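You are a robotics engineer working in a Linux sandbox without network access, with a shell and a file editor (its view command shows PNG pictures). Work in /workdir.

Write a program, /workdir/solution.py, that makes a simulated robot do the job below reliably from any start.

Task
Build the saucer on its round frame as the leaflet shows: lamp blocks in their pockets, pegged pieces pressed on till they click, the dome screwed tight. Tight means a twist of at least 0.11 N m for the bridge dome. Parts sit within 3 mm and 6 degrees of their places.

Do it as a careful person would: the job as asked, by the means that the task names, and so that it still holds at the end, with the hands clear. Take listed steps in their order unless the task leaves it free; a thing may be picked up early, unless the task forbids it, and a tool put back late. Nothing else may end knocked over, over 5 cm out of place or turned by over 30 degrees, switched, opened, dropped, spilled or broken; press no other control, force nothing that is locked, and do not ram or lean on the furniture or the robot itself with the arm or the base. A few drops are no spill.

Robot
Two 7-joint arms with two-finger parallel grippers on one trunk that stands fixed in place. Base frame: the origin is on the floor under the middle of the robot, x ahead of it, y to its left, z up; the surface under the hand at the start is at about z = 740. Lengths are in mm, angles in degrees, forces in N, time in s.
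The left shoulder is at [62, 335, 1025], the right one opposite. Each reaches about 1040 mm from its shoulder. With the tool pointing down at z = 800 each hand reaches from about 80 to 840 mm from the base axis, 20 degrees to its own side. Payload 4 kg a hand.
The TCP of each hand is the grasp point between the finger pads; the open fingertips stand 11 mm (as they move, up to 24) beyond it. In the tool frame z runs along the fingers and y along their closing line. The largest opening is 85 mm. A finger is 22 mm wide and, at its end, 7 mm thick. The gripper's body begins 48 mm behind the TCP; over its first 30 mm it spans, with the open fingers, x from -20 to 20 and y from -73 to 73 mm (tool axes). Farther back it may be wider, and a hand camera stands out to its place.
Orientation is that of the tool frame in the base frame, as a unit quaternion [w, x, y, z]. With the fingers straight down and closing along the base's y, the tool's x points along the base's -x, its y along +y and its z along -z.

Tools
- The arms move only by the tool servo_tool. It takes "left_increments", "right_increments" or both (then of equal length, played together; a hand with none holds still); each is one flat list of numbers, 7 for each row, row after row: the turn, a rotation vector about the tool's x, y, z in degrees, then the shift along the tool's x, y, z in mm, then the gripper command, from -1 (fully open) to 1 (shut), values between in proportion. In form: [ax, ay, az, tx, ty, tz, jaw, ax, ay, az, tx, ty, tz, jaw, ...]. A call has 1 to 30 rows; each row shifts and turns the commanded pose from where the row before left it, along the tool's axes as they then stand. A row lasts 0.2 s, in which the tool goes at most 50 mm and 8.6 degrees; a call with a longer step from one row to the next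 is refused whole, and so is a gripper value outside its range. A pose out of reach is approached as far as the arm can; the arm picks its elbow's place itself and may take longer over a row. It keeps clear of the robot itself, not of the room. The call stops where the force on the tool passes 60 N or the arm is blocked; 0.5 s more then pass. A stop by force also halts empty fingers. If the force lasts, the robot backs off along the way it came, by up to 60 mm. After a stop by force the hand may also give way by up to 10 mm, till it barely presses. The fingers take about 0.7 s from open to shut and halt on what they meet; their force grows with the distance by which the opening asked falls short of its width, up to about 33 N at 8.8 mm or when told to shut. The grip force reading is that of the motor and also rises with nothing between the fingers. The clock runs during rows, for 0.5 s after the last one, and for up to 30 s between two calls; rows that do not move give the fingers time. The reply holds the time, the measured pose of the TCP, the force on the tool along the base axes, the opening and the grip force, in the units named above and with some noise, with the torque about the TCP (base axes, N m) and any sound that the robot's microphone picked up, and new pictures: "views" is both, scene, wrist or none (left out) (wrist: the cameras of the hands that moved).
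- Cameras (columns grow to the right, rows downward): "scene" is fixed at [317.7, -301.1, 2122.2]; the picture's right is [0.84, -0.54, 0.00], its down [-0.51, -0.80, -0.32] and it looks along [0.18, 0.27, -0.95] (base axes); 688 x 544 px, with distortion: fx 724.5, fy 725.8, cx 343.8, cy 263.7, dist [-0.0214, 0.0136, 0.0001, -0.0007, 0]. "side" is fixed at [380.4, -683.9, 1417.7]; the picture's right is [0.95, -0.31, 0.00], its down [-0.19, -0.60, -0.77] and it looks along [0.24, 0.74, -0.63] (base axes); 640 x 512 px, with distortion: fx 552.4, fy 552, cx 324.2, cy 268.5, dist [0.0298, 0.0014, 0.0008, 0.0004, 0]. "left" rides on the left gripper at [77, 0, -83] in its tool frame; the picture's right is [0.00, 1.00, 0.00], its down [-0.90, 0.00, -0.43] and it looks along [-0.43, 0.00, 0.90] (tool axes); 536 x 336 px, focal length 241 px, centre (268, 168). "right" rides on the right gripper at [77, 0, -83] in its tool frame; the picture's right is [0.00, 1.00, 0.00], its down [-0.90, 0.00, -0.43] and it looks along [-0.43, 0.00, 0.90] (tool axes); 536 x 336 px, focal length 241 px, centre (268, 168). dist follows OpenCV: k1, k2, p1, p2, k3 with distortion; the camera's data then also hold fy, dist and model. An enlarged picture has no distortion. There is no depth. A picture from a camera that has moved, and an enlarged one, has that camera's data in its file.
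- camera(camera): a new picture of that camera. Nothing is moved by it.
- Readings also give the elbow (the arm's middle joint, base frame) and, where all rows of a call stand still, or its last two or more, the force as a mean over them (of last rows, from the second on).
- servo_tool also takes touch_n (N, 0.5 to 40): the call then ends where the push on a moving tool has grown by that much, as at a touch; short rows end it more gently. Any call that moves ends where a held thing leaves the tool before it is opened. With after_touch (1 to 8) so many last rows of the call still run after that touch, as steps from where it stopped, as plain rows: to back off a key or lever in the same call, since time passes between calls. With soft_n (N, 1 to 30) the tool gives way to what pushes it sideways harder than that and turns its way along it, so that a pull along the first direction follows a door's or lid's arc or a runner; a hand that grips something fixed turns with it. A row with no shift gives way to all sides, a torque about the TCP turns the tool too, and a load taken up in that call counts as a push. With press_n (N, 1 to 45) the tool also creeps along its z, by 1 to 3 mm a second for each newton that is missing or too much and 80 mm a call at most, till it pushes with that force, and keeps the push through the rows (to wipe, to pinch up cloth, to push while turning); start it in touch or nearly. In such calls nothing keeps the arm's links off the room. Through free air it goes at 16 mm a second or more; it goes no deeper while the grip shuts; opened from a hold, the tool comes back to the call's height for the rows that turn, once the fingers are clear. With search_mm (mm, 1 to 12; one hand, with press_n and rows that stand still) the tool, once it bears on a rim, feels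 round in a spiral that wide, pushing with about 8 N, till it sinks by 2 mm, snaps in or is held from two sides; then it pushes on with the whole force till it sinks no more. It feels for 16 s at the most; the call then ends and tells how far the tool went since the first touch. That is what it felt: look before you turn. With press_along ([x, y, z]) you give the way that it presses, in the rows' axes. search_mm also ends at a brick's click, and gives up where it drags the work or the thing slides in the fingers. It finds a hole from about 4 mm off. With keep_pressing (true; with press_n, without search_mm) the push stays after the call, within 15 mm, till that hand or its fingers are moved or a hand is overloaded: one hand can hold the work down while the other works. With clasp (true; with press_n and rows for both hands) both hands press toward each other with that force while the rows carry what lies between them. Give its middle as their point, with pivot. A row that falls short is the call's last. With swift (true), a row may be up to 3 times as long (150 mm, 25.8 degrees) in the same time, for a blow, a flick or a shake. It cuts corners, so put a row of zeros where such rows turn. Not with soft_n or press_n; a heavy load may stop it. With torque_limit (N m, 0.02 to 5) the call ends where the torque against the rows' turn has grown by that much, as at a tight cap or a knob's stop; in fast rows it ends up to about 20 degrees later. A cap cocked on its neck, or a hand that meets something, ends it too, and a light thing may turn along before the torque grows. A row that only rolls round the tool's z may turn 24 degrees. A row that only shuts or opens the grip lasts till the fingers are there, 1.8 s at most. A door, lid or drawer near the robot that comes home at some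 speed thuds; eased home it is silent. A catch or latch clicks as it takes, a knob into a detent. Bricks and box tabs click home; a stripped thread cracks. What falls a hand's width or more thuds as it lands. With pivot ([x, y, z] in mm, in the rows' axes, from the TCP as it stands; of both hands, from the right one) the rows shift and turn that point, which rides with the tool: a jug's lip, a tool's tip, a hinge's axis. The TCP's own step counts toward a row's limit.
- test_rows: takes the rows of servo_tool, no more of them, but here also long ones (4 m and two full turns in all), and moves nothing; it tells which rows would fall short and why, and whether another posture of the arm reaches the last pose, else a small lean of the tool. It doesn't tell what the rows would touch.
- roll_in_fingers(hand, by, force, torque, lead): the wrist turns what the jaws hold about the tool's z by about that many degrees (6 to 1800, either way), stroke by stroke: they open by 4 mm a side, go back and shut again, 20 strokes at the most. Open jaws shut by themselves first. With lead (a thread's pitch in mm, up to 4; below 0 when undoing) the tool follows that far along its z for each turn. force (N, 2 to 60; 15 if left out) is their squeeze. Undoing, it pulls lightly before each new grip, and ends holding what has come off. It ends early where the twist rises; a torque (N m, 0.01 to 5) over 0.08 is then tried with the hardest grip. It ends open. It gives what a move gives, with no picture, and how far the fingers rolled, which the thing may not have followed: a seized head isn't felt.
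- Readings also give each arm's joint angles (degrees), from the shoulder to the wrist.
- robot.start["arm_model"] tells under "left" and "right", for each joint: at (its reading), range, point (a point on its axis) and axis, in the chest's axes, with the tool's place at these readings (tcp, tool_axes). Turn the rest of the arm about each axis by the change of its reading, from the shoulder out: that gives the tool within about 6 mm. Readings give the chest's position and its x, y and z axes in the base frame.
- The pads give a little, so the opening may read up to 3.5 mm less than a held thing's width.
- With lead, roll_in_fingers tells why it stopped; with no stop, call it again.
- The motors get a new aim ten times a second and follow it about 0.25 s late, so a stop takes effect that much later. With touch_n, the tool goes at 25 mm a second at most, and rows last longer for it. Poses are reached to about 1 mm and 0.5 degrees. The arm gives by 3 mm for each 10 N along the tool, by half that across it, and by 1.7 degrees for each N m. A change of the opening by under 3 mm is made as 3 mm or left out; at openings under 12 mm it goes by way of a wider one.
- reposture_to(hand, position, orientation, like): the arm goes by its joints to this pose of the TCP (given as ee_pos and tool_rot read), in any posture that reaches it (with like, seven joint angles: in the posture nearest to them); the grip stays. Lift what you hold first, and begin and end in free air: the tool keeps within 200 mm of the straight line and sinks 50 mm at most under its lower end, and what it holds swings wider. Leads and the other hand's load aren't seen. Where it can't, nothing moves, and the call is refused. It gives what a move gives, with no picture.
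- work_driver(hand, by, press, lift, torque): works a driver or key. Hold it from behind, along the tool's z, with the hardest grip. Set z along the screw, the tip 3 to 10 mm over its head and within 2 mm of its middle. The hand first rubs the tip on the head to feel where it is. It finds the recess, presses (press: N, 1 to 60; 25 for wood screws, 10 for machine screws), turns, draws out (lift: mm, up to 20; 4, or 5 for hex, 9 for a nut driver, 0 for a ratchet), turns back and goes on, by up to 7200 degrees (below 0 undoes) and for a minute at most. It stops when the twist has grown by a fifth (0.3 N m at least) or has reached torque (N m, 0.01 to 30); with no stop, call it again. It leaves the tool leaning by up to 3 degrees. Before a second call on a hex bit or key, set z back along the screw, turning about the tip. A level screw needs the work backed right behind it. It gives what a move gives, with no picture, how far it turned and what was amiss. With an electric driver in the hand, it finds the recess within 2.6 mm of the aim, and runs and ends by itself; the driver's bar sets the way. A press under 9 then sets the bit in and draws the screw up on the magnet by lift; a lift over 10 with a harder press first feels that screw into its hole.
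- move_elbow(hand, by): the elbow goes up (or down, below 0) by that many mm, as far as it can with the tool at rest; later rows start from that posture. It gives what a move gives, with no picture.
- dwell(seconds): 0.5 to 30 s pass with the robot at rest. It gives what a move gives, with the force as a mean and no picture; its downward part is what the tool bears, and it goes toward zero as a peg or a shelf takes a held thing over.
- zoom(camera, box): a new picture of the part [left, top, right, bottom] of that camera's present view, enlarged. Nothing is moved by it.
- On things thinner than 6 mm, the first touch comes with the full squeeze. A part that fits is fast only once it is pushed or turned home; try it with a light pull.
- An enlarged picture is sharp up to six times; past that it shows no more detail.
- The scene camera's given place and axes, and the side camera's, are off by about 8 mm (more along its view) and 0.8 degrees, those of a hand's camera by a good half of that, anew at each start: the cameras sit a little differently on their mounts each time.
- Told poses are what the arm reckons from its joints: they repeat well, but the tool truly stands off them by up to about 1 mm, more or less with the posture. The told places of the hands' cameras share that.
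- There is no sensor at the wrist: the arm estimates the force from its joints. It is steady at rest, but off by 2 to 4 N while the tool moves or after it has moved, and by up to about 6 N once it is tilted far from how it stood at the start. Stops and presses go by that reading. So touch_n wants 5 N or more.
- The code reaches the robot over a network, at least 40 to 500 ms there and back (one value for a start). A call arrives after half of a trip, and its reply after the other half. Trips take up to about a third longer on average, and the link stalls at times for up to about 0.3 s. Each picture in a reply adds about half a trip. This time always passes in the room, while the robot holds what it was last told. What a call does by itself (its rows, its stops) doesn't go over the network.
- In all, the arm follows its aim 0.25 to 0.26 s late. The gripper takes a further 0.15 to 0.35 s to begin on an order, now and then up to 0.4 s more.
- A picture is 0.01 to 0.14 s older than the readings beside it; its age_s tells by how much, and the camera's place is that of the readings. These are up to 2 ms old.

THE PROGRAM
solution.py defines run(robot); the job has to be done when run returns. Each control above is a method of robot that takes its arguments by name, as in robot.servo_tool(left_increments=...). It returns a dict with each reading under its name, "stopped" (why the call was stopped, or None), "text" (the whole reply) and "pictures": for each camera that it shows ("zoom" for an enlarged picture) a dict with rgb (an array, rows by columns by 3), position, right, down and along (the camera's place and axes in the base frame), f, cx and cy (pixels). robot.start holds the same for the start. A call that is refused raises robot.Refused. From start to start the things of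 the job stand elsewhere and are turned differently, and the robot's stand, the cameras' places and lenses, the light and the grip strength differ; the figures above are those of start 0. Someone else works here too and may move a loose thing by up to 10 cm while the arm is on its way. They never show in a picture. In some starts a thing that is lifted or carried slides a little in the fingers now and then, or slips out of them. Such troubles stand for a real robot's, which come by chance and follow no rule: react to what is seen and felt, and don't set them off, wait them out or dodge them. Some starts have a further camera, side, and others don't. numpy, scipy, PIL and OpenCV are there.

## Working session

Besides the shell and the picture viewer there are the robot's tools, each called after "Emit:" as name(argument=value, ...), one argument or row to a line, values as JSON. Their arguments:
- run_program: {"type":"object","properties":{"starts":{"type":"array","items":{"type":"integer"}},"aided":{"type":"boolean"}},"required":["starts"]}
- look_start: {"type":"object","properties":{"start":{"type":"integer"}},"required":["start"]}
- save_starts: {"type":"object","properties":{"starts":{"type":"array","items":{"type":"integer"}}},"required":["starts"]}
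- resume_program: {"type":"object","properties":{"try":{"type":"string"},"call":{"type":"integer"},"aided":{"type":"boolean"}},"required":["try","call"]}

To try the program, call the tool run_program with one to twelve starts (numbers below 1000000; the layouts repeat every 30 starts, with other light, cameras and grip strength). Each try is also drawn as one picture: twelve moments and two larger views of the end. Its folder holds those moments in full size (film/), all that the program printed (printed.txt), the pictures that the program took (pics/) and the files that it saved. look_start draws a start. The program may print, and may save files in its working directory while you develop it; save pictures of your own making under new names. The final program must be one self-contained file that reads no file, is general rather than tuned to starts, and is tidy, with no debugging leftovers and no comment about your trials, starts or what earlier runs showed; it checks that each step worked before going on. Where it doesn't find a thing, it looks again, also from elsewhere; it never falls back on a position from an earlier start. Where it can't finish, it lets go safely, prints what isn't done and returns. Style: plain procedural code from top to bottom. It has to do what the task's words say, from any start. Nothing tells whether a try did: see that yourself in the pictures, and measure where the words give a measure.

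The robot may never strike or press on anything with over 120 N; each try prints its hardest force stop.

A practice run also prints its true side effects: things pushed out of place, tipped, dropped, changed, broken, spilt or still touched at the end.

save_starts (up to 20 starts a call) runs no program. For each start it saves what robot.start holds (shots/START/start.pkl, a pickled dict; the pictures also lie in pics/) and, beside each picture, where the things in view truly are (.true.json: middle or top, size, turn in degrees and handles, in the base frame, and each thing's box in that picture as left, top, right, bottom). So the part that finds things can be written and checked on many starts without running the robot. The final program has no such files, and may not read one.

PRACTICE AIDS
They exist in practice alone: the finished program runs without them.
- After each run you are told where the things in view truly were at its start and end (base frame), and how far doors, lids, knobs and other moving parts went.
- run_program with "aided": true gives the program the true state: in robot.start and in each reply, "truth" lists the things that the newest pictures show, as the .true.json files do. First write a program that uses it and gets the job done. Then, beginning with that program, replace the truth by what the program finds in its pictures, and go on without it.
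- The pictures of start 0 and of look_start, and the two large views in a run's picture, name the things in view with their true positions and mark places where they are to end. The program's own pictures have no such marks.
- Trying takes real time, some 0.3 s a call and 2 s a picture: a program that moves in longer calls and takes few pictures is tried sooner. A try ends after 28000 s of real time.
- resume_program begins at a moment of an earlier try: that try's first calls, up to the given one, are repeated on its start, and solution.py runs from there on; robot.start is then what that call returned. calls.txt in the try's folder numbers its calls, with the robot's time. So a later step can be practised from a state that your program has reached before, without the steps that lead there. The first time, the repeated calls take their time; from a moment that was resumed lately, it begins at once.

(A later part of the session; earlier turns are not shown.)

```bash
cd /workdir && wc -l src/*.py && cat src/10_geom.py src/20_arm.py src/30_move.py
```

```text
  107 src/10_geom.py
  116 src/20_arm.py
  163 src/30_move.py
   56 src/40_cam.py
  254 src/50_shapes.py
   31 src/55_gripper.py
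  148 src/60_fit.py
  270 src/65_search.py
  306 src/70_survey.py
  264 src/75_plan.py
  193 src/80_handle.py
  238 src/85_build.py
 2146 total
"""Builds the saucer model on its frame, in the order of the leaflet.

Every part is found and measured with the hand cameras by fitting its edges.  Poses are 4 x 4
matrices in the base frame; lengths are in mm, angles in degrees.
"""
import functools
import itertools

import cv2
import numpy as np
from scipy import ndimage
from scipy.spatial import cKDTree
from scipy.spatial.transform import Rotation

HANDS = ("left", "right")
UP = np.array([0.0, 0.0, 1.0])
S = {}  # all that is known about the robot and the table in this run


class Failed(Exception):
    """A step that did not work."""


# ---------------------------------------------------------------- poses

def unit(v):
    return np.asarray(v, float) / max(np.linalg.norm(v), 1e-9)


def turn(vector):
    """The pose that turns by a rotation vector."""
    T = np.eye(4)
    T[:3, :3] = cv2.Rodrigues(np.radians(np.asarray(vector, float)))[0]
    return T


def yaw(angle):
    return turn([0, 0, angle])


def shift(x, y=None, z=None):
    T = np.eye(4)
    T[:3, 3] = x if y is None else (x, y, z)
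    return T


def inv(T):
    I = np.eye(4)
    I[:3, :3] = T[:3, :3].T
    I[:3, 3] = -T[:3, :3].T @ T[:3, 3]
    return I


def apply(T, points):
    return np.asarray(points, float) @ T[:3, :3].T + T[:3, 3]


def placed(T, position):
    """The orientation of T at another position."""
    T = T.copy()
    T[:3, 3] = position
    return T


def about(point, vector):
    """The motion that turns by a rotation vector about a point."""
    return shift(point) @ turn(vector) @ shift(-np.asarray(point, float))


def rotvec(T):
    return Rotation.from_matrix(T[:3, :3]).as_rotvec(degrees=True)


def angle_between(a, b):
    return np.degrees(np.arctan2(np.linalg.norm(np.cross(a, b)), np.dot(a, b)))


def tilt(T):
    """How far the z axis of a pose leans from the vertical."""
    return angle_between(T[:3, 2], UP)


def heading(v):
    return np.degrees(np.arctan2(v[1], v[0]))


def wrap(angle, period=360):
    return (angle + period / 2) % period - period / 2


def polar(r, angle, z=0.0):
    r, angle, z = np.broadcast_arrays(r, np.radians(angle), z)
    return np.stack([r * np.cos(angle), r * np.sin(angle), z], -1).astype(float)


def blend(A, B, share):
    """The pose that lies a share of the way from A to B."""
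    return placed(A @ turn(share * rotvec(inv(A) @ B)), A[:3, 3] + share * (B[:3, 3] - A[:3, 3]))


def distance(A, B):
    """How far apart two poses are, in mm and in degrees."""
    return np.linalg.norm(A[:3, 3] - B[:3, 3]), np.linalg.norm(rotvec(inv(A) @ B))


DOWN = turn([0, 180, 0])  # fingers down, camera towards the robot


# ---------------------------------------------------------------- arm model

LEAN = 6  # how far the elbows are kept leaning outwards


def joints(hand):
    return np.array(S["reply"][hand + "_joint angles"], float)


def forward(hand, q):
    """The tool pose at joint angles q, with a point on each joint and its axis."""
    model = S["arms"][hand]
    T, points, axes = S["chest"], [], []
    for point, axis, angle in zip(model["point"], model["axis"], q - model["at"]):
        points.append(T[:3, :3] @ point + T[:3, 3])
        axes.append(T[:3, :3] @ axis)
        step = turn(axis * angle)
        step[:3, 3] = point - step[:3, :3] @ point
        T = T @ step
    return T @ model["tool"], np.array(points), np.array(axes)


def elbow_lean(hand, q):
    """How far the elbow leans outwards from the top of its circle."""
    points = forward(hand, q)[1]
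    along = unit(points[5] - points[1])
    top = unit(UP - along * along[2])
    out = np.cross(top, along) * (1 if hand == "left" else -1)
    return np.degrees(np.arctan2((points[3] - points[1]) @ out, (points[3] - points[1]) @ top))


def joint_step(hand, q, goal, lean=None):
    """One least-squares step of the joints towards a pose, and the miss before it."""
    T, points, axes = forward(hand, q)
    error = np.r_[(goal[:3, 3] - T[:3, 3]) / 1000, np.radians(rotvec(goal @ inv(T)))]
    J = np.r_[np.cross(axes, (T[:3, 3] - points) / 1000).T, axes.T]
    step = np.degrees(J.T @ np.linalg.solve(J @ J.T + 1e-5 * np.eye(6), error))
    if lean is not None:
        free = np.linalg.svd(J)[2][-1]
        now = elbow_lean(hand, q)
        rate = elbow_lean(hand, q + free) - now
        step = step + free * np.clip((lean - now) * rate / (rate ** 2 + 0.02), -15, 15)
    return q + step * min(1, 25 / max(np.abs(step).max(), 1e-9)), np.linalg.norm(error)


def joint_room(hand, q):
    """The smallest distance of a joint from the end of its range."""
    low, high = S["arms"][hand]["range"].T
    return min((q - low).min(), (high - q).min(), q[3] - 8)


def within_reach(hand, T, spare=0):
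    arm = S["arms"][hand]
    span = np.linalg.norm(T[..., :3, 3] - arm["hand_length"] * T[..., :3, 2] - arm["shoulder"], axis=-1)
    return (265 < span) & (span < arm["length"] - 5 - spare)


def posture(hand, T):
    """Joint angles with the elbow up that put the tool at T, or None."""
    if not within_reach(hand, T):
        return None
    arm = S["arms"][hand]
    wrist = T[:3, 3] - arm["hand_length"] * T[:3, 2]
    q = np.array([0.0, 35, 0, 75, 0, 65, 0])
    side = forward(hand, q)[2][0, 2]
    q[0] = side * heading(wrist - arm["shoulder"])
    now, _, axes = forward(hand, q)
    q[6] = rotvec(T @ inv(now)) @ axes[6]
    for _ in range(25):
        before = q
        q, miss = joint_step(hand, q, T, LEAN)
        if miss < 1e-3 and np.abs(q - before).max() < 0.5:
            q[6] = wrap(q[6])
            return q
    return None


def follow(hand, q, poses, lean=LEAN):
    """The joint angles after the tool has gone through the poses, and the least room on the way.

    Without a lean, the elbow wanders as it does when the arm is left to itself.
    """
    room, start = joint_room(hand, q), forward(hand, q)[0]
    for goal in poses:
        mm, degrees = distance(start, goal)
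        count = int(max(mm / 60, degrees / 20)) + 1
        for share in np.arange(1, count + 1) / count:
            T = blend(start, goal, share)
            if not within_reach(hand, T):
                return q, -90.0
            for _ in range(4):
                q, miss = joint_step(hand, q, T, lean)
                if miss < 0.01:
                    break
            room = min(room, joint_room(hand, q))
        start = goal
    return q, room


def read_arms(start):
    S["chest"] = shift(start["chest position"])
    S["chest"][:3, :3] = np.array(start["chest axes"]).T
    S["arms"] = {}
    for hand in HANDS:
        told = start["arm_model"][hand]
        arm = {key: np.array(told[key], float) for key in ("at", "range", "point")}
        arm["axis"] = np.array([unit(axis) for axis in told["axis"]])
        arm["tool"] = shift(told["tcp"])
        arm["tool"][:3, :3] = Rotation.from_matrix(np.array(told["tool_axes"]).T).as_matrix()
        shoulder, elbow, wrist = arm["point"][[1, 3, 5]]
        arm["shoulder"] = apply(S["chest"], shoulder)
        arm["length"] = np.linalg.norm(elbow - shoulder) + np.linalg.norm(wrist - elbow)
        arm["hand_length"] = np.linalg.norm(told["tcp"] - wrist)
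        S["arms"][hand] = arm


# ---------------------------------------------------------------- moving

def tool(hand):
    """The measured pose of a hand's TCP."""
    w, x, y, z = S["reply"][hand + "_tool_rot"]
    T = shift(S["reply"][hand + "_ee_pos"])
    T[:3, :3] = Rotation.from_quat([x, y, z, w]).as_matrix()
    return T


def gap(hand):
    return S["reply"][hand + "_finger_gap"]


def force(hand):
    return np.array(S["reply"][hand + "_ft_force"], float)


def call(name, **arguments):
    """Runs a control of the robot and keeps its readings."""
    try:
        reply = getattr(S["robot"], name)(**arguments)
    except S["robot"].Refused as refusal:
        raise Failed(f"{name} was refused: {refusal}")
    S["reply"] = {**S["reply"], **reply}
    S["heard"] += [line for line in reply["text"].splitlines() if line.startswith("heard")]
    log(name, arguments, reply)  # dev
    return reply


def send(hand, rows, **options):
    """Plays rows of (turn, shift) with the present opening.  Returns the last reply."""
    jaw = float(np.clip(1 - S["opening"][hand] / 42.5, -1, 1))
    for first in range(0, len(rows), 30):
        flat = [float(v) for row in rows[first:first + 30] for v in (*row, jaw)]
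        reply = call("servo_tool", **{hand + "_increments": flat}, views="none", **options)
        if reply["stopped"]:
            break
    return reply


def still(count):
    return [np.zeros(6)] * count


def move(hand, poses, step=45.0, rest=0, opening=None, **options):
    """Takes the tool straight through the poses.  Tells whether it got to the last one."""
    if opening is not None:
        S["opening"][hand] = opening
    rows, start = [], S["aim"][hand]
    for goal in poses:
        mm, degrees = distance(start, goal)
        if mm < 0.01 and degrees < 0.01:
            continue
        count = int(max(mm / step, degrees / min(8.0, step / 3))) + 1
        stops = [blend(start, goal, i / count) for i in range(count + 1)]
        rows += [np.r_[rotvec(D), D[:3, 3]] for D in (inv(a) @ b for a, b in zip(stops, stops[1:]))]
        start = goal
    reply = send(hand, rows + still(rest) or still(1), **options)
    mm, degrees = distance(tool(hand), start)
    arrived = not reply["stopped"] and mm < 4 and degrees < 2
    S["aim"][hand] = start if arrived else tool(hand)
    return arrived


def routes(start, goal):
    """The two ways round from one tool pose to another, each as a list of poses."""
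    lean_a, lean_b = (turn(unit(np.cross(-UP, T[:3, 2])) * angle_between(-UP, T[:3, 2])) for T in (start, goal))
    from_yaw, to_yaw = (heading((inv(L) @ T)[:3, 0]) for L, T in ((lean_a, start), (lean_b, goal)))
    short = wrap(to_yaw - from_yaw)
    for angle in (short, short - np.copysign(360, short)):
        count = int(abs(angle) / 60) + 1
        yield [placed(blend(lean_a, lean_b, s) @ yaw(s * angle) @ inv(lean_a) @ start,
                      start[:3, 3] + s * (goal[:3, 3] - start[:3, 3]))
               for s in np.arange(1, count + 1) / count]


def best_route(hand, q, start, goal):
    """The route that keeps the joints in their ranges: its poses, the last joint angles, the room."""
    best = None
    for poses in routes(start, goal):
        end, room = follow(hand, q, poses)
        if best is None or room > best[2] + 1:
            best = poses, end, room
        if room > 12:
            break
    return best


def raise_elbow(hand):
    """Brings the elbow back towards the top of its circle where it has wandered off."""
    points, lean = forward(hand, joints(hand))[1], elbow_lean(hand, joints(hand))
    along = unit(points[5] - points[1])
    radius = np.linalg.norm(np.cross(points[3] - points[1], along)) * np.hypot(*along[:2])
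    rise = radius * (np.cos(np.radians(LEAN)) - np.cos(np.radians(lean)))
    if abs(lean) > 18 and rise > 4:
        call("move_elbow", hand=hand, by=float(rise))


def swing(hand, poses, rest=0, **options):
    """Takes the tool through many poses, in stretches between which the elbow is brought back up."""
    while poses:
        raise_elbow(hand)
        q, count = joints(hand), 0
        while count < len(poses) and (count < 4 or count > len(poses) - 3 or abs(elbow_lean(hand, q)) < 26):
            q = follow(hand, q, poses[count:count + 1], None)[0]
            count += 1
        stretch, poses = poses[:count], poses[count:]
        if not move(hand, stretch, rest=0 if poses else rest, **options) and S["reply"]["stopped"]:
            raise Failed("the arm was stopped on its way")


def over_things(poses, points):
    """A path in short steps, each raised till some points that ride with the tool pass over all that is known."""
    path = poses[:1]
    for start, goal in zip(poses, poses[1:]):
        mm, degrees = distance(start, goal)
        count = int(max(mm / 22, degrees / 7.5)) + 1
        path += [blend(start, goal, (i + 1) / count) for i in range(count)]
    known, ground = obstacles(), np.full((400, 400), S["table"])
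    np.maximum.at(ground, tuple(np.clip(known[:, :2].T // 5 + [[0], [200]], 0, 399).astype(int)), known[:, 2])
    ground = ndimage.maximum_filter(ground, 7)
    heights = []
    for T in path:
        x, y, z = apply(T, points).T
        under = ground[tuple(np.clip([x // 5, y // 5 + 200], 0, 399).astype(int))]
        heights.append(T[2, 3] + max((under + 12 - z).max(), 0))
    return [placed(T, [*T[:2, 3], z]) for T, z in zip(path, ndimage.maximum_filter1d(heights, 3))]


def travel(hand, goal, height=0.0, load=(), **options):
    """Goes to a pose through free air, no lower than a height.  The load is points of a thing in the hand."""
    start = S["aim"][hand]
    lifted = [placed(T, [*T[:2, 3], max(T[2, 3], height)]) for T in (start, goal)]
    q = follow(hand, joints(hand), lifted[:1])[0]
    poses, _, room = best_route(hand, q, *lifted)
    if room < 2 and posture(hand, lifted[1]) is not None and reposture(hand, goal):
        poses, lifted[0] = lifted[1:], S["aim"][hand]
    opening = max(gap(hand), options.get("opening", 0))
    poses = over_things(lifted[:1] + poses, np.concatenate([hand_points(opening), np.reshape(load, (-1, 3))]))
    swing(hand, poses + [goal], **options)


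def reposture(hand, goal):
    """Swings the arm by its joints to its usual posture, well above a pose."""
    here = S["aim"][hand]
    move(hand, [placed(here, [*here[:2, 3], max(here[2, 3], S["table"] + 200)])])
    above = placed(goal, [*goal[:2, 3], max(goal[2, 3], S["table"] + 200)])
    for _ in range(8):
        q = posture(hand, above)
        if q is not None:
            x, y, z, w = Rotation.from_matrix(above[:3, :3]).as_quat()
            try:
                call("reposture_to", hand=hand, position=above[:3, 3].tolist(),
                     orientation=[float(w), float(x), float(y), float(z)], like=np.clip(q, -174, 174).tolist())
            except Failed:
                return False
            S["aim"][hand] = tool(hand)
            return True
        above = shift(-15 * unit(above[:3, 3] - S["arms"][hand]["shoulder"])) @ above
    return False
```

```bash
cd /workdir && cat src/70_survey.py src/75_plan.py
```

```text
# ---------------------------------------------------------------- the table

def mosaic(views, z, hidden=()):
    """The tints of the whole table on a level grid, each from the picture that looks steepest on it.

    What no picture shows is left blank, and so are hidden things, each given by its points.
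    """
    grid = level_grid((200, -720), (1000, 720), 2.0, z)
    values, nearest = np.full(grid.shape, np.nan, np.float32), np.full(grid.shape[:2], np.inf)
    for view in views:
        seen, _, shown = level_view(view, grid, 2.0)
        for points in hidden:
            seen[covered(view, grid, points)] = np.nan
        off = np.where(shown, np.linalg.norm(grid - camera_pose(view)[:3, 3], axis=2), np.inf)
        values[off < nearest] = seen[off < nearest]
        nearest = np.minimum(off, nearest)
    return grid, values


def large_patches(mask, cells):
    labels = ndimage.label(mask)[0]
    return mask & (np.bincount(labels.ravel()) > cells)[labels]


def find_mat(views):
    grid, values = mosaic(views, S["table"] + MAT)
    green = large_patches(ndimage.binary_opening(likeness(values, "mat") > 0.4, iterations=2), 1500)
    if not green.any():
        raise Failed("the mat was not found")
    centre, size, angle = cv2.minAreaRect(grid[green][:, :2].astype(np.float32))
    if abs(wrap(angle, 180)) > 45:
        size, angle = size[::-1], angle + 90
    S["mat"] = {"pose": shift(*centre, S["table"] + MAT) @ yaw(wrap(angle, 180)), "half": np.array(size) / 2 + 1.5}


def see_mat(views, thing):
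    """Measures the mat's edge next to a thing."""
    if "mat" not in S["solids"]:
        S["solids"]["mat"] = build([block([(*S["mat"]["half"], -MAT), (*S["mat"]["half"], 0)], "mat")])
    pose, met, _ = fit(S["solids"]["mat"], S["mat"]["pose"], views, (4, 2, 1), (2, 2, 0.3, 0.01, 0.01, 0.02),
                       [(solid_of(thing), thing["pose"])])
    note("mat", met, pose[:3, 3] - S["mat"]["pose"][:3, 3])  # dev
    if met > 0.5:
        S["mat"]["pose"] = pose


def on_mat(points, margin=0.0):
    return (np.abs(apply(inv(S["mat"]["pose"]), points)[..., :2]) < S["mat"]["half"] + margin).all(-1)


def on_frame(points, margin=0.0):
    return np.linalg.norm(points[..., :2] - S["frame"][:2, 3], axis=-1) < 118 + margin


def solid_of(thing):
    return S["solids"][thing["name"]]


def middle(thing):
    return apply(thing["pose"], solid_of(thing)["centre"])


def loose_points(ignored=None):
    return [apply(thing["pose"], solid_of(thing)["points"]) for thing in S["loose"] if thing is not ignored]


def obstacles(ignored=None):
    """Points on all that is known to stand on the table, except for one loose thing."""
    points = loose_points(ignored) + [S["leaflet"]]
    if "frame" in S:
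        points += [apply(S["frame"], S["solids"]["frame"]["points"][::2]),
                   apply(S["mat"]["pose"], block([(*S["mat"]["half"], 0)], "mat")["rings"][0])]
    return np.concatenate(points)


def find_leaflet(views):
    """Finds the foot of the leaflet behind the mat.  Keeps points on its face, which leans back."""
    grid, values = mosaic(views, S["table"])
    beyond = apply(inv(S["mat"]["pose"]), grid)[..., 0] > S["mat"]["half"][0] + 20
    paper = ndimage.binary_closing(beyond & (likeness(values, "cream") > 0.3), iterations=2)
    paper = large_patches(ndimage.binary_opening(paper), 900)
    columns = np.nonzero(paper.any(0))[0]
    if len(columns) < 40:
        return
    foot = grid[paper.argmax(0)[columns], columns]
    lines = [(foot[i], unit(foot[i + len(foot) // 4] - foot[i])) for i in range(0, 3 * len(foot) // 4, 4)]
    near = max((np.abs(np.cross(foot - at, along)[:, 2]) < 4 for at, along in lines), key=np.sum)
    near = max((near & (foot[:, 1] >= y) & (foot[:, 1] < y + 430) for y in foot[near, 1]), key=np.sum)
    middle = foot[near].mean(0)
    along = np.linalg.svd(foot[near] - middle)[2][0]
    along *= np.sign(along[1])
    back = turn(25 * along)[:3, :3] @ UP
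    seen = (foot[near] - middle) @ along
    a, b = np.meshgrid(np.arange(seen.max() - 430, seen.min() + 430, 8), np.arange(0, 300, 8))
    S["leaflet"] = middle + a.reshape(-1, 1) * along + b.reshape(-1, 1) * back


def park(hand):
    side = 1 if hand == "left" else -1
    travel(hand, placed(yaw(180) @ DOWN, [340, side * 400, S["table"] + 250]), S["table"] + 150, opening=85)
    S["busy"].discard(hand)


def other_hand(hand):
    return HANDS[hand == "left"]


def use(hand):
    """Takes the other hand out of the way."""
    if other_hand(hand) in S["busy"]:
        park(other_hand(hand))
    S["busy"].add(hand)


def overview(hand, low):
    """Pictures of a hand's half of the table from high above, or from lower down and other places."""
    side, views = 1 if hand == "left" else -1, []
    stations = [(680, side * 230, 400, 25.5), (440, side * 230, 400, 25.5), (400, side * 230, 400, 0)]
    if low:
        x, y, _ = S["mat"]["pose"][:3, 3]
        stations = [(x + ahead, y + side * out, 290, 25.5) for out in (70, 330) for ahead in (-190, -30, 130)]
    use(hand)
    for x, y, height, lean in stations:
        camera = placed(yaw(180) @ turn([0, lean, 0]) @ DOWN @ MOUNT, [x, y, S["table"] + height])
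        travel(hand, camera @ inv(MOUNT), rest=3, opening=85)
        views += [picture(hand, box) for box in ([0, 10, 290, 192], [246, 10, 536, 192])]
    park(hand)
    return views


def calibrate(hand):
    """Finds how a hand's camera sits on its mount, from pictures of the frame taken from several sides."""
    solid, rows, misses = S["solids"]["frame"], [], []
    shoulder = S["arms"][hand]["shoulder"]
    aim = S["frame"][:3, 3] + 35 * unit((shoulder - S["frame"][:3, 3]) * [1, 1, 0])
    for facing, lean, roll, far in ((180, 25.5, 0, 250), (180, -5, 0, 215), (100, 0, 0, 215), (100, 30, 0, 235),
                                    (180, 10, 22, 225), (180, 10, -22, 225), (260, 30, 0, 235), (260, 0, 0, 215)):
        travel(hand, leaned_into_reach(hand, about(aim, [roll, 0, 0]) @ looking(aim, far, facing, lean), aim), rest=3)
        view = picture_of(hand, [aim], 85)
        pose, met, information = best_fit(solid, around(S["frame"], 9), [view], (7, 5, 3, 2, 1, 0.5), (10, 10, 10, 1, 1, 2))
        keep("calib", view, pose, met)  # dev
        if met < 0.55:
            continue
        camera = camera_pose(view)
        lever = np.radians(np.cross(camera[:3, :3].T, apply(pose, solid["centre"]) - camera[:3, 3]).T)
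        J = np.block([[camera[:3, :3], lever, -np.eye(3), np.zeros((3, 3))],
                      [np.zeros((3, 3)), camera[:3, :3], np.zeros((3, 3)), -np.eye(3)]])
        noise = np.linalg.inv(information) + np.diag([0.2, 0.2, 0.2, 0.05, 0.05, 0.05]) ** 2
        weigh = np.linalg.cholesky(np.linalg.inv(noise)).T
        rows.append(weigh @ J)
        misses.append(weigh @ np.r_[apply(S["frame"], solid["centre"]) - apply(pose, solid["centre"]),
                                    rotvec(S["frame"] @ inv(pose))])
    if len(rows) < 4:
        raise Failed("the frame could not be measured")
    prior = np.diag(1 / np.array([5, 5, 5, 0.5, 0.5, 0.5, 20, 20, 3, 0.1, 0.1, 5]))
    step = np.linalg.lstsq(np.concatenate(rows + [prior]), np.concatenate(misses + [np.zeros(12)]), rcond=None)[0]
    note(hand, len(rows), step, (np.concatenate(rows) @ step - np.concatenate(misses)).std())  # dev
    S["mount"][hand] = S["mount"][hand] @ shift(step[:3]) @ turn(step[3:6])
    S["frame"] = nudged(solid, S["frame"], step[6:])
    park(hand)


def vacant(ignored=None):
    """A test for points of the work area where no known thing lies."""
    things = cKDTree(np.concatenate(loose_points(ignored) + [np.zeros((1, 3))])[:, :2])
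    pockets = [apply(S["frame"] @ seat, S["pieces"]["lamp"][0]["rings"][0]) for name, seat in S["done"] if name == "lamp"]
    fixed = cKDTree(np.concatenate(pockets + [S["leaflet"], np.zeros((1, 3))])[:, :2])

    def test(points):
        behind_front = apply(inv(S["mat"]["pose"]), points)[:, 0] > -S["mat"]["half"][0] - 60
        return (on_mat(points, WALL - 10) & behind_front & (things.query(points[:, :2], distance_upper_bound=5)[0] > 4)
                & (fixed.query(points[:, :2], distance_upper_bound=10)[0] > 9))

    return test


def forget(thing):
    S["loose"] = [other for other in S["loose"] if other is not thing]


def viewpoints(hand, centre, far, facing):
    """Two tool poses, clear of the leaflet, from which a point shows from above and from one side."""
    poses = []
    for lean in (25.5, -3):
        options = [leaned_into_reach(hand, looking(centre, far, facing + turned, lean), centre)
                   for turned in (0, 60, -60, 100, -100, 180)]
        options = [T for T in options if clearance(T, 85, S["leaflet"]) > 19 and comfortable(hand, T)] or options
        sights = [(T @ MOUNT)[:3, 2] for T in poses + options]
        poses.append(max(options, key=lambda T: min(angle_between(sights[0], (T @ MOUNT)[:3, 2]), 22 * len(poses))))
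    return poses


def inspect(thing):
    """Looks at a loose thing closely and brings its pose up to date.  Tells whether it is there."""
    name, solid, centre = thing["name"], solid_of(thing), middle(thing)
    spans = {hand: np.linalg.norm(centre - S["arms"][hand]["shoulder"]) - 90 * (hand in S["busy"]) for hand in HANDS}
    hand = min(HANDS, key=spans.get)
    use(hand)
    lying = name in ("lamp", "beacon") and 45 < tilt(thing["pose"]) < 135
    views = []
    for T in viewpoints(hand, centre, 175 + solid["size"] / 2, 180 + lying * wrap(heading(thing["pose"][:3, 2]), 180)):
        travel(hand, T, S["table"] + 110, rest=3, opening=85)
        views.append(picture_of(hand, [centre], solid["size"] + 22))
    free = vacant(thing)
    found = search(name, views, lambda points: free(points) & (np.hypot(*(points - centre)[:, :2].T) < 28), 8, 8)
    score, pose = max(found + [refined(name, thing["pose"], views)], key=lambda entry: entry[0])
    keep("inspect", name, views, [(score, pose)] + found)  # dev
    note("inspect", name, hand, score, [round(float(f[0]), 2) for f in found], apply(pose, solid["centre"]), tilt(pose))  # dev
    if score < 0.62:
        return False
    pose = levelled(solid, fit(solid, pose, views, (1, 0.5), (1, 1, 1, 3, 3, 3))[0])
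    if name in ROUND:
        pose = pose @ yaw(heading(-pose[2, :3]) if tilt(pose) > 3 else -heading(pose[:3, 0]))
    thing["pose"] = pose
    if on_mat(centre, solid["size"] + 12) and not on_mat(centre, -solid["size"]):
        see_mat(views, thing)
    return True


def missing(name):
    wanted = [step for step, _ in steps()[len(S["done"]):]].count(name)
    return wanted - sum(thing["name"] == name for thing in S["loose"])


def find_kind(name, views, fallen, doubted):
    """Adds the things of one name to the loose ones, from the table or from the frame.

    What the pictures leave in doubt is looked at closely.  The places where that showed nothing are added to a list.
    """
    free = vacant()
    found = search(name, views, lambda points: free(points) & (on_frame(points) == fallen), 6 + 4 * missing(name), 4)
    keep("found", name, found)  # dev
    most = len(doubted) + 2
    for score, pose in found:
        thing = {"name": name, "pose": pose, "troubles": 0}
        place = middle(thing)
        if not missing(name) or score < 0.4 or len(doubted) == most:
            break
        if vacant()(place[None])[0] and all(np.linalg.norm(place - other) > 20 for other in doubted):
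            if (score > 0.7 and name != "lamp" and not fallen) or inspect(thing):
                S["loose"].append(thing)
                note("found", name, score, middle(thing), tilt(thing["pose"]))  # dev
            else:
                doubted.append(place)


def odd_places(views):
    """The middles of the patches that are neither mat nor table nor a known thing, the largest first."""
    known = loose_points() + [S["leaflet"], apply(S["frame"], S["solids"]["frame"]["points"])]
    grid, values = mosaic(views, S["table"] + MAT, known)
    odd = (likeness(values, "mat") < 0.05) & (likeness(values, "wood") < 0.05) & on_mat(grid, WALL - 25)
    odd &= apply(inv(S["mat"]["pose"]), grid)[..., 0] > -S["mat"]["half"][0] - 30
    labels, count = ndimage.label(ndimage.binary_closing(ndimage.binary_opening(odd, np.ones((3, 3))), iterations=5))
    patches = sorted((grid[labels == label + 1] for label in range(count)), key=len, reverse=True)
    return [patch.mean(0) for patch in patches]


def find_parts(views):
    """Makes the list of loose things anew: by their shapes, then at odd patches, and last on the frame."""
    S["loose"], doubted = [], {name: [] for name in KIT}
    for name in 2 * KIT:
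        if missing(name):
            find_kind(name, views, False, doubted[name])
    for place, name in itertools.product(odd_places(views)[:4], KIT):
        thing = {"name": name, "pose": shift(place - S["solids"][name]["centre"]), "troubles": 0}
        if missing(name) and vacant()(place[None])[0] and inspect(thing):
            S["loose"].append(thing)
            note("found at odd place", name, middle(thing), tilt(thing["pose"]))  # dev
    for name in KIT:
        if missing(name):
            find_kind(name, views, True, doubted[name])


def find_frame(views):
    found = search("frame", views, lambda points: on_mat(points, -20), 3, 3)
    if not found or found[0][0] < 0.35:
        raise Failed("the frame was not found")
    note("frame", found[0][0], found[0][1][:3, 3], heading(found[0][1][:3, 0]))  # dev
    S["frame"] = shift(*found[0][1][:2, 3], S["table"] + MAT) @ yaw(heading(found[0][1][:3, 0]))


def look_over(low=False):
    """Finds the frame and all loose things again."""
    views = overview("left", low) + overview("right", low)
    keep("survey", [dict(v) for v in views])  # dev
    find_frame(views)
    find_parts(views)


def survey():
    """The first look at the table, in which the cameras' mounts are measured too."""
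    views = overview("left", False) + overview("right", False)
    keep("survey", [dict(v) for v in views])  # dev
    S["cast"] = {hand: colour_cast([view for view in views if view["hand"] == hand]) for hand in HANDS}
    find_mat(views)
    find_frame(views)
    for hand in HANDS:
        calibrate(hand)
    S["table"] = S["frame"][2, 3] - MAT
    for view in views:
        view.pop("plans", None)
    find_mat(views)
    find_leaflet(views)
    find_parts(views)


# ---------------------------------------------------------------- planning a grip

def kind(name):
    return name.split()[-1]


def grips_about(axes, width, leans, offsets, depths, cost):
    """Grips in a thing's own frame that close along the y of the given axes.

    The fingers come down their z, tipped by each lean and set off sideways by each offset, and end by
    each depth beyond their origin.  The cost is a function of these three.
    """
    return [{"pose": axes @ turn([0, lean, 0]) @ shift(offset, 0, -depth) @ yaw(flip) @ DOWN @ shift(0, 0, -fingertip(width)),
             "width": width, "cost": cost(lean, offset, depth)}
            for lean in leans for offset in offsets for depth in depths for flip in (0, 180)]


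def seating_grips(name):
    """The grips with which a thing can be put in its place."""
    round_about = range(0, 180, 15)
    places = {  # the lowest place for the fingertips, the closing line, the width, the cost
        "lamp": [((x, 0, 6), 90, 9, abs(x)) for x in (0, -6, 6)],
        "board": [((0, 0, 12), 90, 16, 0)],
        "panel": [(polar(94.1, a, 2), a, 45.8, abs(a) / 2) for a in (0, -7, 7, -14, 14)],
        "hull": [(polar(48.4, a, 16.5), a, 45.2, abs(a) / 3) for a in (0, -12, 12, -24, 24)],
        "wedge": [((86, 0, 26), 90, 26, 0)],
        "tower": [((0, 0, 29.3), a, 54, 0) for a in round_about],
        "dome": [((0, 0, 2.5), a, 32, 0) for a in round_about],
        "beacon": [((0, 0, 3), a, 13.6, 0) for a in round_about]}[kind(name)]
    most = {"dome": 0, "tower": 10, "lamp": 30, "wedge": 25}.get(name, 20)
    grips = []
    for point, closing, width, cost in places:
        for lean in range(-most, most + 1, 5):
            raised = (3 if name in ROUND else 9) * abs(np.sin(np.radians(lean)))
            grips += grips_about(shift(point + raised * UP) @ yaw(closing - 90), width, [lean], [0], [0],
                                 lambda *_: cost + abs(lean))
    return grips


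@functools.cache
def holding_grips(name):
    """Further grips, which do for turning a thing over or bringing it nearer."""
    flat, ends, shallow = turn([90, 0, 0]), yaw(90), (3, 1.5, 0, -1.5)
    places = {  # the middle of what is gripped with its closing line as y, the width, the depths, half the faces there
        "lamp": [(shift(0, 0, 6) @ axes, width, shallow, face)
                 for axes, width, face in ((np.eye(4), 9, (12, 6)), (ends, 24, (4.5, 6)), (flat, 12.4, (12, 4.5)))],
        "beacon": [(shift(0, 0, 6.2) @ yaw(a), 13.6, shallow, (2.5, 6)) for a in range(0, 180, 30)]
        + [(shift(0, 0, 6.2) @ flat, 12.5, shallow, (5, 5))],
        "dome": [(shift(0, 0, 4.6) @ yaw(a), 32, shallow, (3.5, 4.6)) for a in range(0, 180, 30)],
        "tower": [(shift(0, 0, 18) @ yaw(a), 54, (4, -4), None) for a in range(0, 180, 30)],
        "board": [(shift(0, 0, 9) @ yaw(a), 46, (5, 2), None) for a in range(0, 180, 30)],
        "panel": [(yaw(a) @ shift(94.1, 0, 5) @ ends, 45.8, (2, 0, -2), None) for a in (0, -10, 10, -18, 18)],
        "hull": [(yaw(a) @ shift(48.4, 0, 13) @ ends, 45.2, (4, -2), None) for a in (0, -20, 20, -40, 40)],
        "wedge": [(shift(50, 0, 14), 25, (6, 2, -2), None), (shift(52, 0, 13.8) @ flat, 27.5, (6, 3, 0), None)]}
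    grips = []
    for axes, width, depths, face in places[kind(name)]:
        most = int(max(face) + 9) // 3 * 3 if face else 0
        some = grips_about(axes, width, range(0, 360, 10), range(-most, most + 1, 3), depths, lambda lean, offset, depth:
                           12 + abs(wrap(lean, 90)) / 2 + abs(offset) + 3 * (depths[0] - depth))
        grips += [grip for grip in some if not face or pad_area(grip, axes, face) > 18]
    return grips


def pad_area(grip, axes, face):
    """How many square millimetres of a face lie under a finger's pad."""
    x, z = np.meshgrid(*(np.arange(0.5 - half, half) for half in face))
    points = apply(inv(grip["pose"]) @ axes, np.stack([x, 0 * x, z], -1))
    return ((np.abs(points[..., 0]) < 11) & (points[..., 2] < fingertip(grip["width"]))).sum()


def clearance(T, opening, points):
    """The least distance of the hand from some points, up to 20."""
    local = apply(inv(T), points)
    local = local[(np.abs(local[:, :2]) < [125, 100]).all(1) & (local[:, 2] < 45)]
    least = 20.0
    for low, high in gripper_boxes(opening):
        outside = np.maximum(np.maximum(low - local, local - high), 0)
        least = min(least, np.sqrt((outside ** 2).sum(1).min(initial=400)))
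    return least


def headroom(T, opening):
    """The height of the hand over the mat or the table, with some to spare for all but the fingertips."""
    boxes = gripper_boxes(opening)
    corners = np.stack([boxes[:, corner, [0, 1, 2]] for corner in np.ndindex(2, 2, 2)], 1).reshape(-1, 3)
    corners = corners @ np.swapaxes(T[..., :3, :3], -1, -2) + T[..., None, :3, 3]
    return (corners[..., 2] - support(corners) - 5 * (np.arange(corners.shape[-2]) >= 16)).min(-1)


def reaches(hand, T):
    return within_reach(hand, T, 6) & within_reach(hand, shift(0, 0, 50) @ T) & (T[..., 2, 2] < -0.4)


def comfortable(hand, T):
    """Whether the arm can hold the tool at T with its joints clear of their ends and all of it clear of the wall."""
    q = posture(hand, T)
    if q is None or joint_room(hand, q) < 6:
        return False
    points = np.concatenate([forward(hand, q)[1][3:], apply(T, [[0, 0, -50], [60, 0, -130]])])
    return apply(inv(S["mat"]["pose"]), points)[:, 1].max() < S["mat"]["half"][1] + WALL - 80


def effort(hand, T):
    """A cost for a tool pose.  It is low near the shoulder, upright and with the camera turned away from the robot."""
    far = np.linalg.norm(T[..., :3, 3] - S["arms"][hand]["shoulder"], axis=-1)
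    return far / 100 + (T[..., 0, 0] < 0) + np.degrees(np.arccos(np.clip(-T[..., 2, 2], -1, 1))) / 5


def opening_for(thing, grip, points):
    """The opening with which the fingers can come down around a thing, or None."""
    T, width = thing["pose"] @ grip["pose"], grip["width"]
    for spare in (16, 9, 6):
        opening = min(width + spare, 85)
        if min(headroom(T, opening), headroom(T, width)) > 1.2:
            if clearance(grip["pose"], opening, solid_of(thing)["points"]) > 1.5:
                if min(clearance(T, opening, points), clearance(T, width, points)) > spare / 6:
                    return opening
    return None


def pick_options(thing, grips, goals=None):
    """The grips and hands that reach a thing and one of its goals, the cheapest first."""
    picks, widths = thing["pose"] @ np.array([grip["pose"] for grip in grips]), np.array([grip["width"] for grip in grips])
    clear, options = picks[:, 2, 2] < -0.4, []
    for width in np.unique(widths):
        clear[clear & (widths == width)] = headroom(picks[clear & (widths == width)], width + 6) > 0.8
    for hand in HANDS:
        for number in np.nonzero(clear & reaches(hand, picks))[0]:
            grip, puts = grips[number], [0] if goals is None else put_costs(hand, grips[number], goals)
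            options.append((grip["cost"] + effort(hand, picks[number]) + np.min(puts), {**grip, "hand": hand}))
    return [way for cost, way in sorted(options, key=lambda option: option[0]) if cost < np.inf]


def can_pick(thing, way, points):
    T = thing["pose"] @ way["pose"]
    if any(mm < 2.5 and degrees < 8 for mm, degrees in (distance(T, failed) for failed in S["failed grips"])):
        return False
    way["opening"] = opening_for(thing, way, points)
    return way["opening"] is not None and comfortable(way["hand"], T)


def put_costs(hand, grip, goals):
    poses, costs = goals
    puts = poses @ grip["pose"]
    able = reaches(hand, puts)
    able[able] = headroom(puts[able], grip["width"]) > 1.2
    return np.where(able, costs + effort(hand, puts), np.inf)


def can_put(way, goals, points, margin):
    """Gives a way the cheapest of the goals at which the hand has room to open.  Tells whether there is one."""
    costs = put_costs(way["hand"], way, goals)
    for number in np.argsort(costs)[:min(np.isfinite(costs).sum(), 16)]:
        put = goals[0][number] @ way["pose"]
        if clearance(put, way["width"] + 6, points) > margin and comfortable(way["hand"], put):
            way["goal"] = goals[0][number]
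            return True
    return False


def best_way(thing, grips, goals, margin):
    """The cheapest way to take a thing to one of some goals, or None."""
    points = obstacles(thing)
    for way in pick_options(thing, grips, goals):
        if can_pick(thing, way, points) and can_put(way, goals, points, margin):
            return way
    return None


def seat_goals(name, seat):
    """The poses that count as a thing's place, with their costs."""
    spins = range(0, 360, 30) if name in ROUND else (0, 180) if name == "lamp" else (0,)
    return np.array([S["frame"] @ seat @ yaw(spin) for spin in spins]), np.zeros(len(spins))


def free_spots(thing):
    """A few roomy places on the mat that both hands reach well, each with a cost."""
    size, half = solid_of(thing)["size"], S["mat"]["half"]
    grid = apply(S["mat"]["pose"], level_grid(size + 12 - half, half - size - 12, 10, 0.0).reshape(-1, 3))
    taken = np.concatenate(loose_points(thing) + [apply(S["frame"], S["solids"]["frame"]["points"])])
    room = cKDTree(taken[:, :2]).query(grid[:, :2])[0] - size
    far = np.max([np.hypot(*(grid - S["arms"][hand]["shoulder"])[:, :2].T) for hand in HANDS], 0)
    costs = np.maximum(35 - room, 0) + np.maximum(far - 620, 0) / 5 + np.linalg.norm(grid - middle(thing), axis=1) / 50
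    costs += 10 * ~on_mat(grid, -size - 30) + np.where(room < 8, np.inf, 0)
    spots = []
    while len(spots) < 4 and np.isfinite(costs).any():
        spots.append((grid[np.argmin(costs)], costs.min()))
        costs[np.linalg.norm(grid - spots[-1][0], axis=1) < 50] = np.inf
    return spots


def rests(name):
    """The ways to set a thing down, with their costs: first upright, then those that are a step towards it.

    A small thing may be let go at a lean from which it settles by itself.
    """
    if name not in ("lamp", "beacon"):
        leans = (10, -10, 20, -20) if name in ("dome", "board") else (8, -8)
        return [[(np.eye(4), 0)], [(turn(axis * lean), abs(lean)) for axis in np.eye(3)[:2] for lean in leans]]
    axes = np.eye(3)[:2] if name == "lamp" else np.eye(3)[1:2]
    upright = [(turn(axis * lean), abs(lean) / 2) for axis in axes for lean in (0, -10, 10, -20, 20, -25, 25)]
    sideways = [(turn(axes[0] * side * (90 + lean)), lean / 2) for side in (1, -1) for lean in (0, 10, 20, 30)]
    return [upright, sideways, [(turn([180, 0, 0]), 0)]]


def spot_goals(thing, lies):
    """Poses at which a thing may be set down on the mat, with their costs."""
    solid, poses, costs = solid_of(thing), [], []
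    for spot, spot_cost in free_spots(thing):
        for lie, cost in lies:
            pose = lie @ shift(-solid["centre"])
            pose = shift(0, 0, -apply(pose, solid["points"])[:, 2].min()) @ pose
            poses += [shift(spot) @ yaw(spin) @ pose for spin in range(0, 360, 30)]
            costs += [spot_cost + cost] * 12
    return np.reshape(poses, (-1, 4, 4)), np.array(costs)


def meeting_pose(thing, give, take):
    """A pose in the air at which one hand can pass a thing to the other, or None."""
    side = 1 if take["hand"] == "left" else -1
    place = apply(take["goal"], solid_of(thing)["centre"]) * [1, 1, 0] + (S["table"] + 170) * UP
    options = []
    for lean, swing, spin in itertools.product((20, 35, 50, 65, 80), (0, 25, 50), range(0, 360, 20)):
        pose = yaw(side * swing) @ turn([-side * lean, 0, 0]) @ yaw(spin) @ DOWN @ inv(take["pose"])
        pose = placed(pose @ shift(solid_of(thing)["centre"]), place) @ shift(-solid_of(thing)["centre"])
        giver = pose @ give["pose"]
        if giver[2, 2] < 0.05 and side * giver[1, 2] > 0.3 and giver[0, 2] > -0.1:
            options.append((effort(give["hand"], giver) + effort(take["hand"], pose @ take["pose"]), pose))
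    points = obstacles(thing)
    for _, pose in sorted(options, key=lambda option: option[0])[:30]:
        poses = [(way["hand"], pose @ way["pose"] @ shift(0, 0, back)) for way in (give, take) for back in (0, -70)]
        if all(headroom(T, 85) > 20 and clearance(T, 85, points) > 19 and comfortable(hand, T) for hand, T in poses):
            return pose
    return None


def passing_ways(thing):
    """Two ways: one hand lifts a thing that lies the wrong way up, the other takes it over and sets it upright."""
    points, goals = obstacles(thing), spot_goals(thing, rests(thing["name"])[0])
    gives = (way for way in pick_options(thing, holding_grips(thing["name"])) if can_pick(thing, way, points))
    for give in itertools.islice(gives, 25):
        giver = apply(give["pose"], np.concatenate([hand_points(give["width"]), hand_points(give["width"] + 12)]))
        for grip in sorted(seating_grips(thing["name"]), key=lambda grip: grip["cost"])[:12]:
            take = {**grip, "hand": other_hand(give["hand"]), "opening": grip["width"] + 14}
            if clearance(take["pose"], take["opening"], giver) > 5 and can_put(take, goals, points, 3):
                give["goal"] = meeting_pose(thing, give, take)
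                if give["goal"] is not None:
                    return [give, take]
    return None


def detour(thing):
    """The ways that bring a thing which can't go straight to its place into a better lie."""
    name = thing["name"]
    for lies in rests(name):
        way = best_way(thing, seating_grips(name) + holding_grips(name), spot_goals(thing, lies), 3)
        if way:
            return [way]
    ways = passing_ways(thing)
    if not ways:
        raise Failed("no way to grip it was found")
    return ways
```

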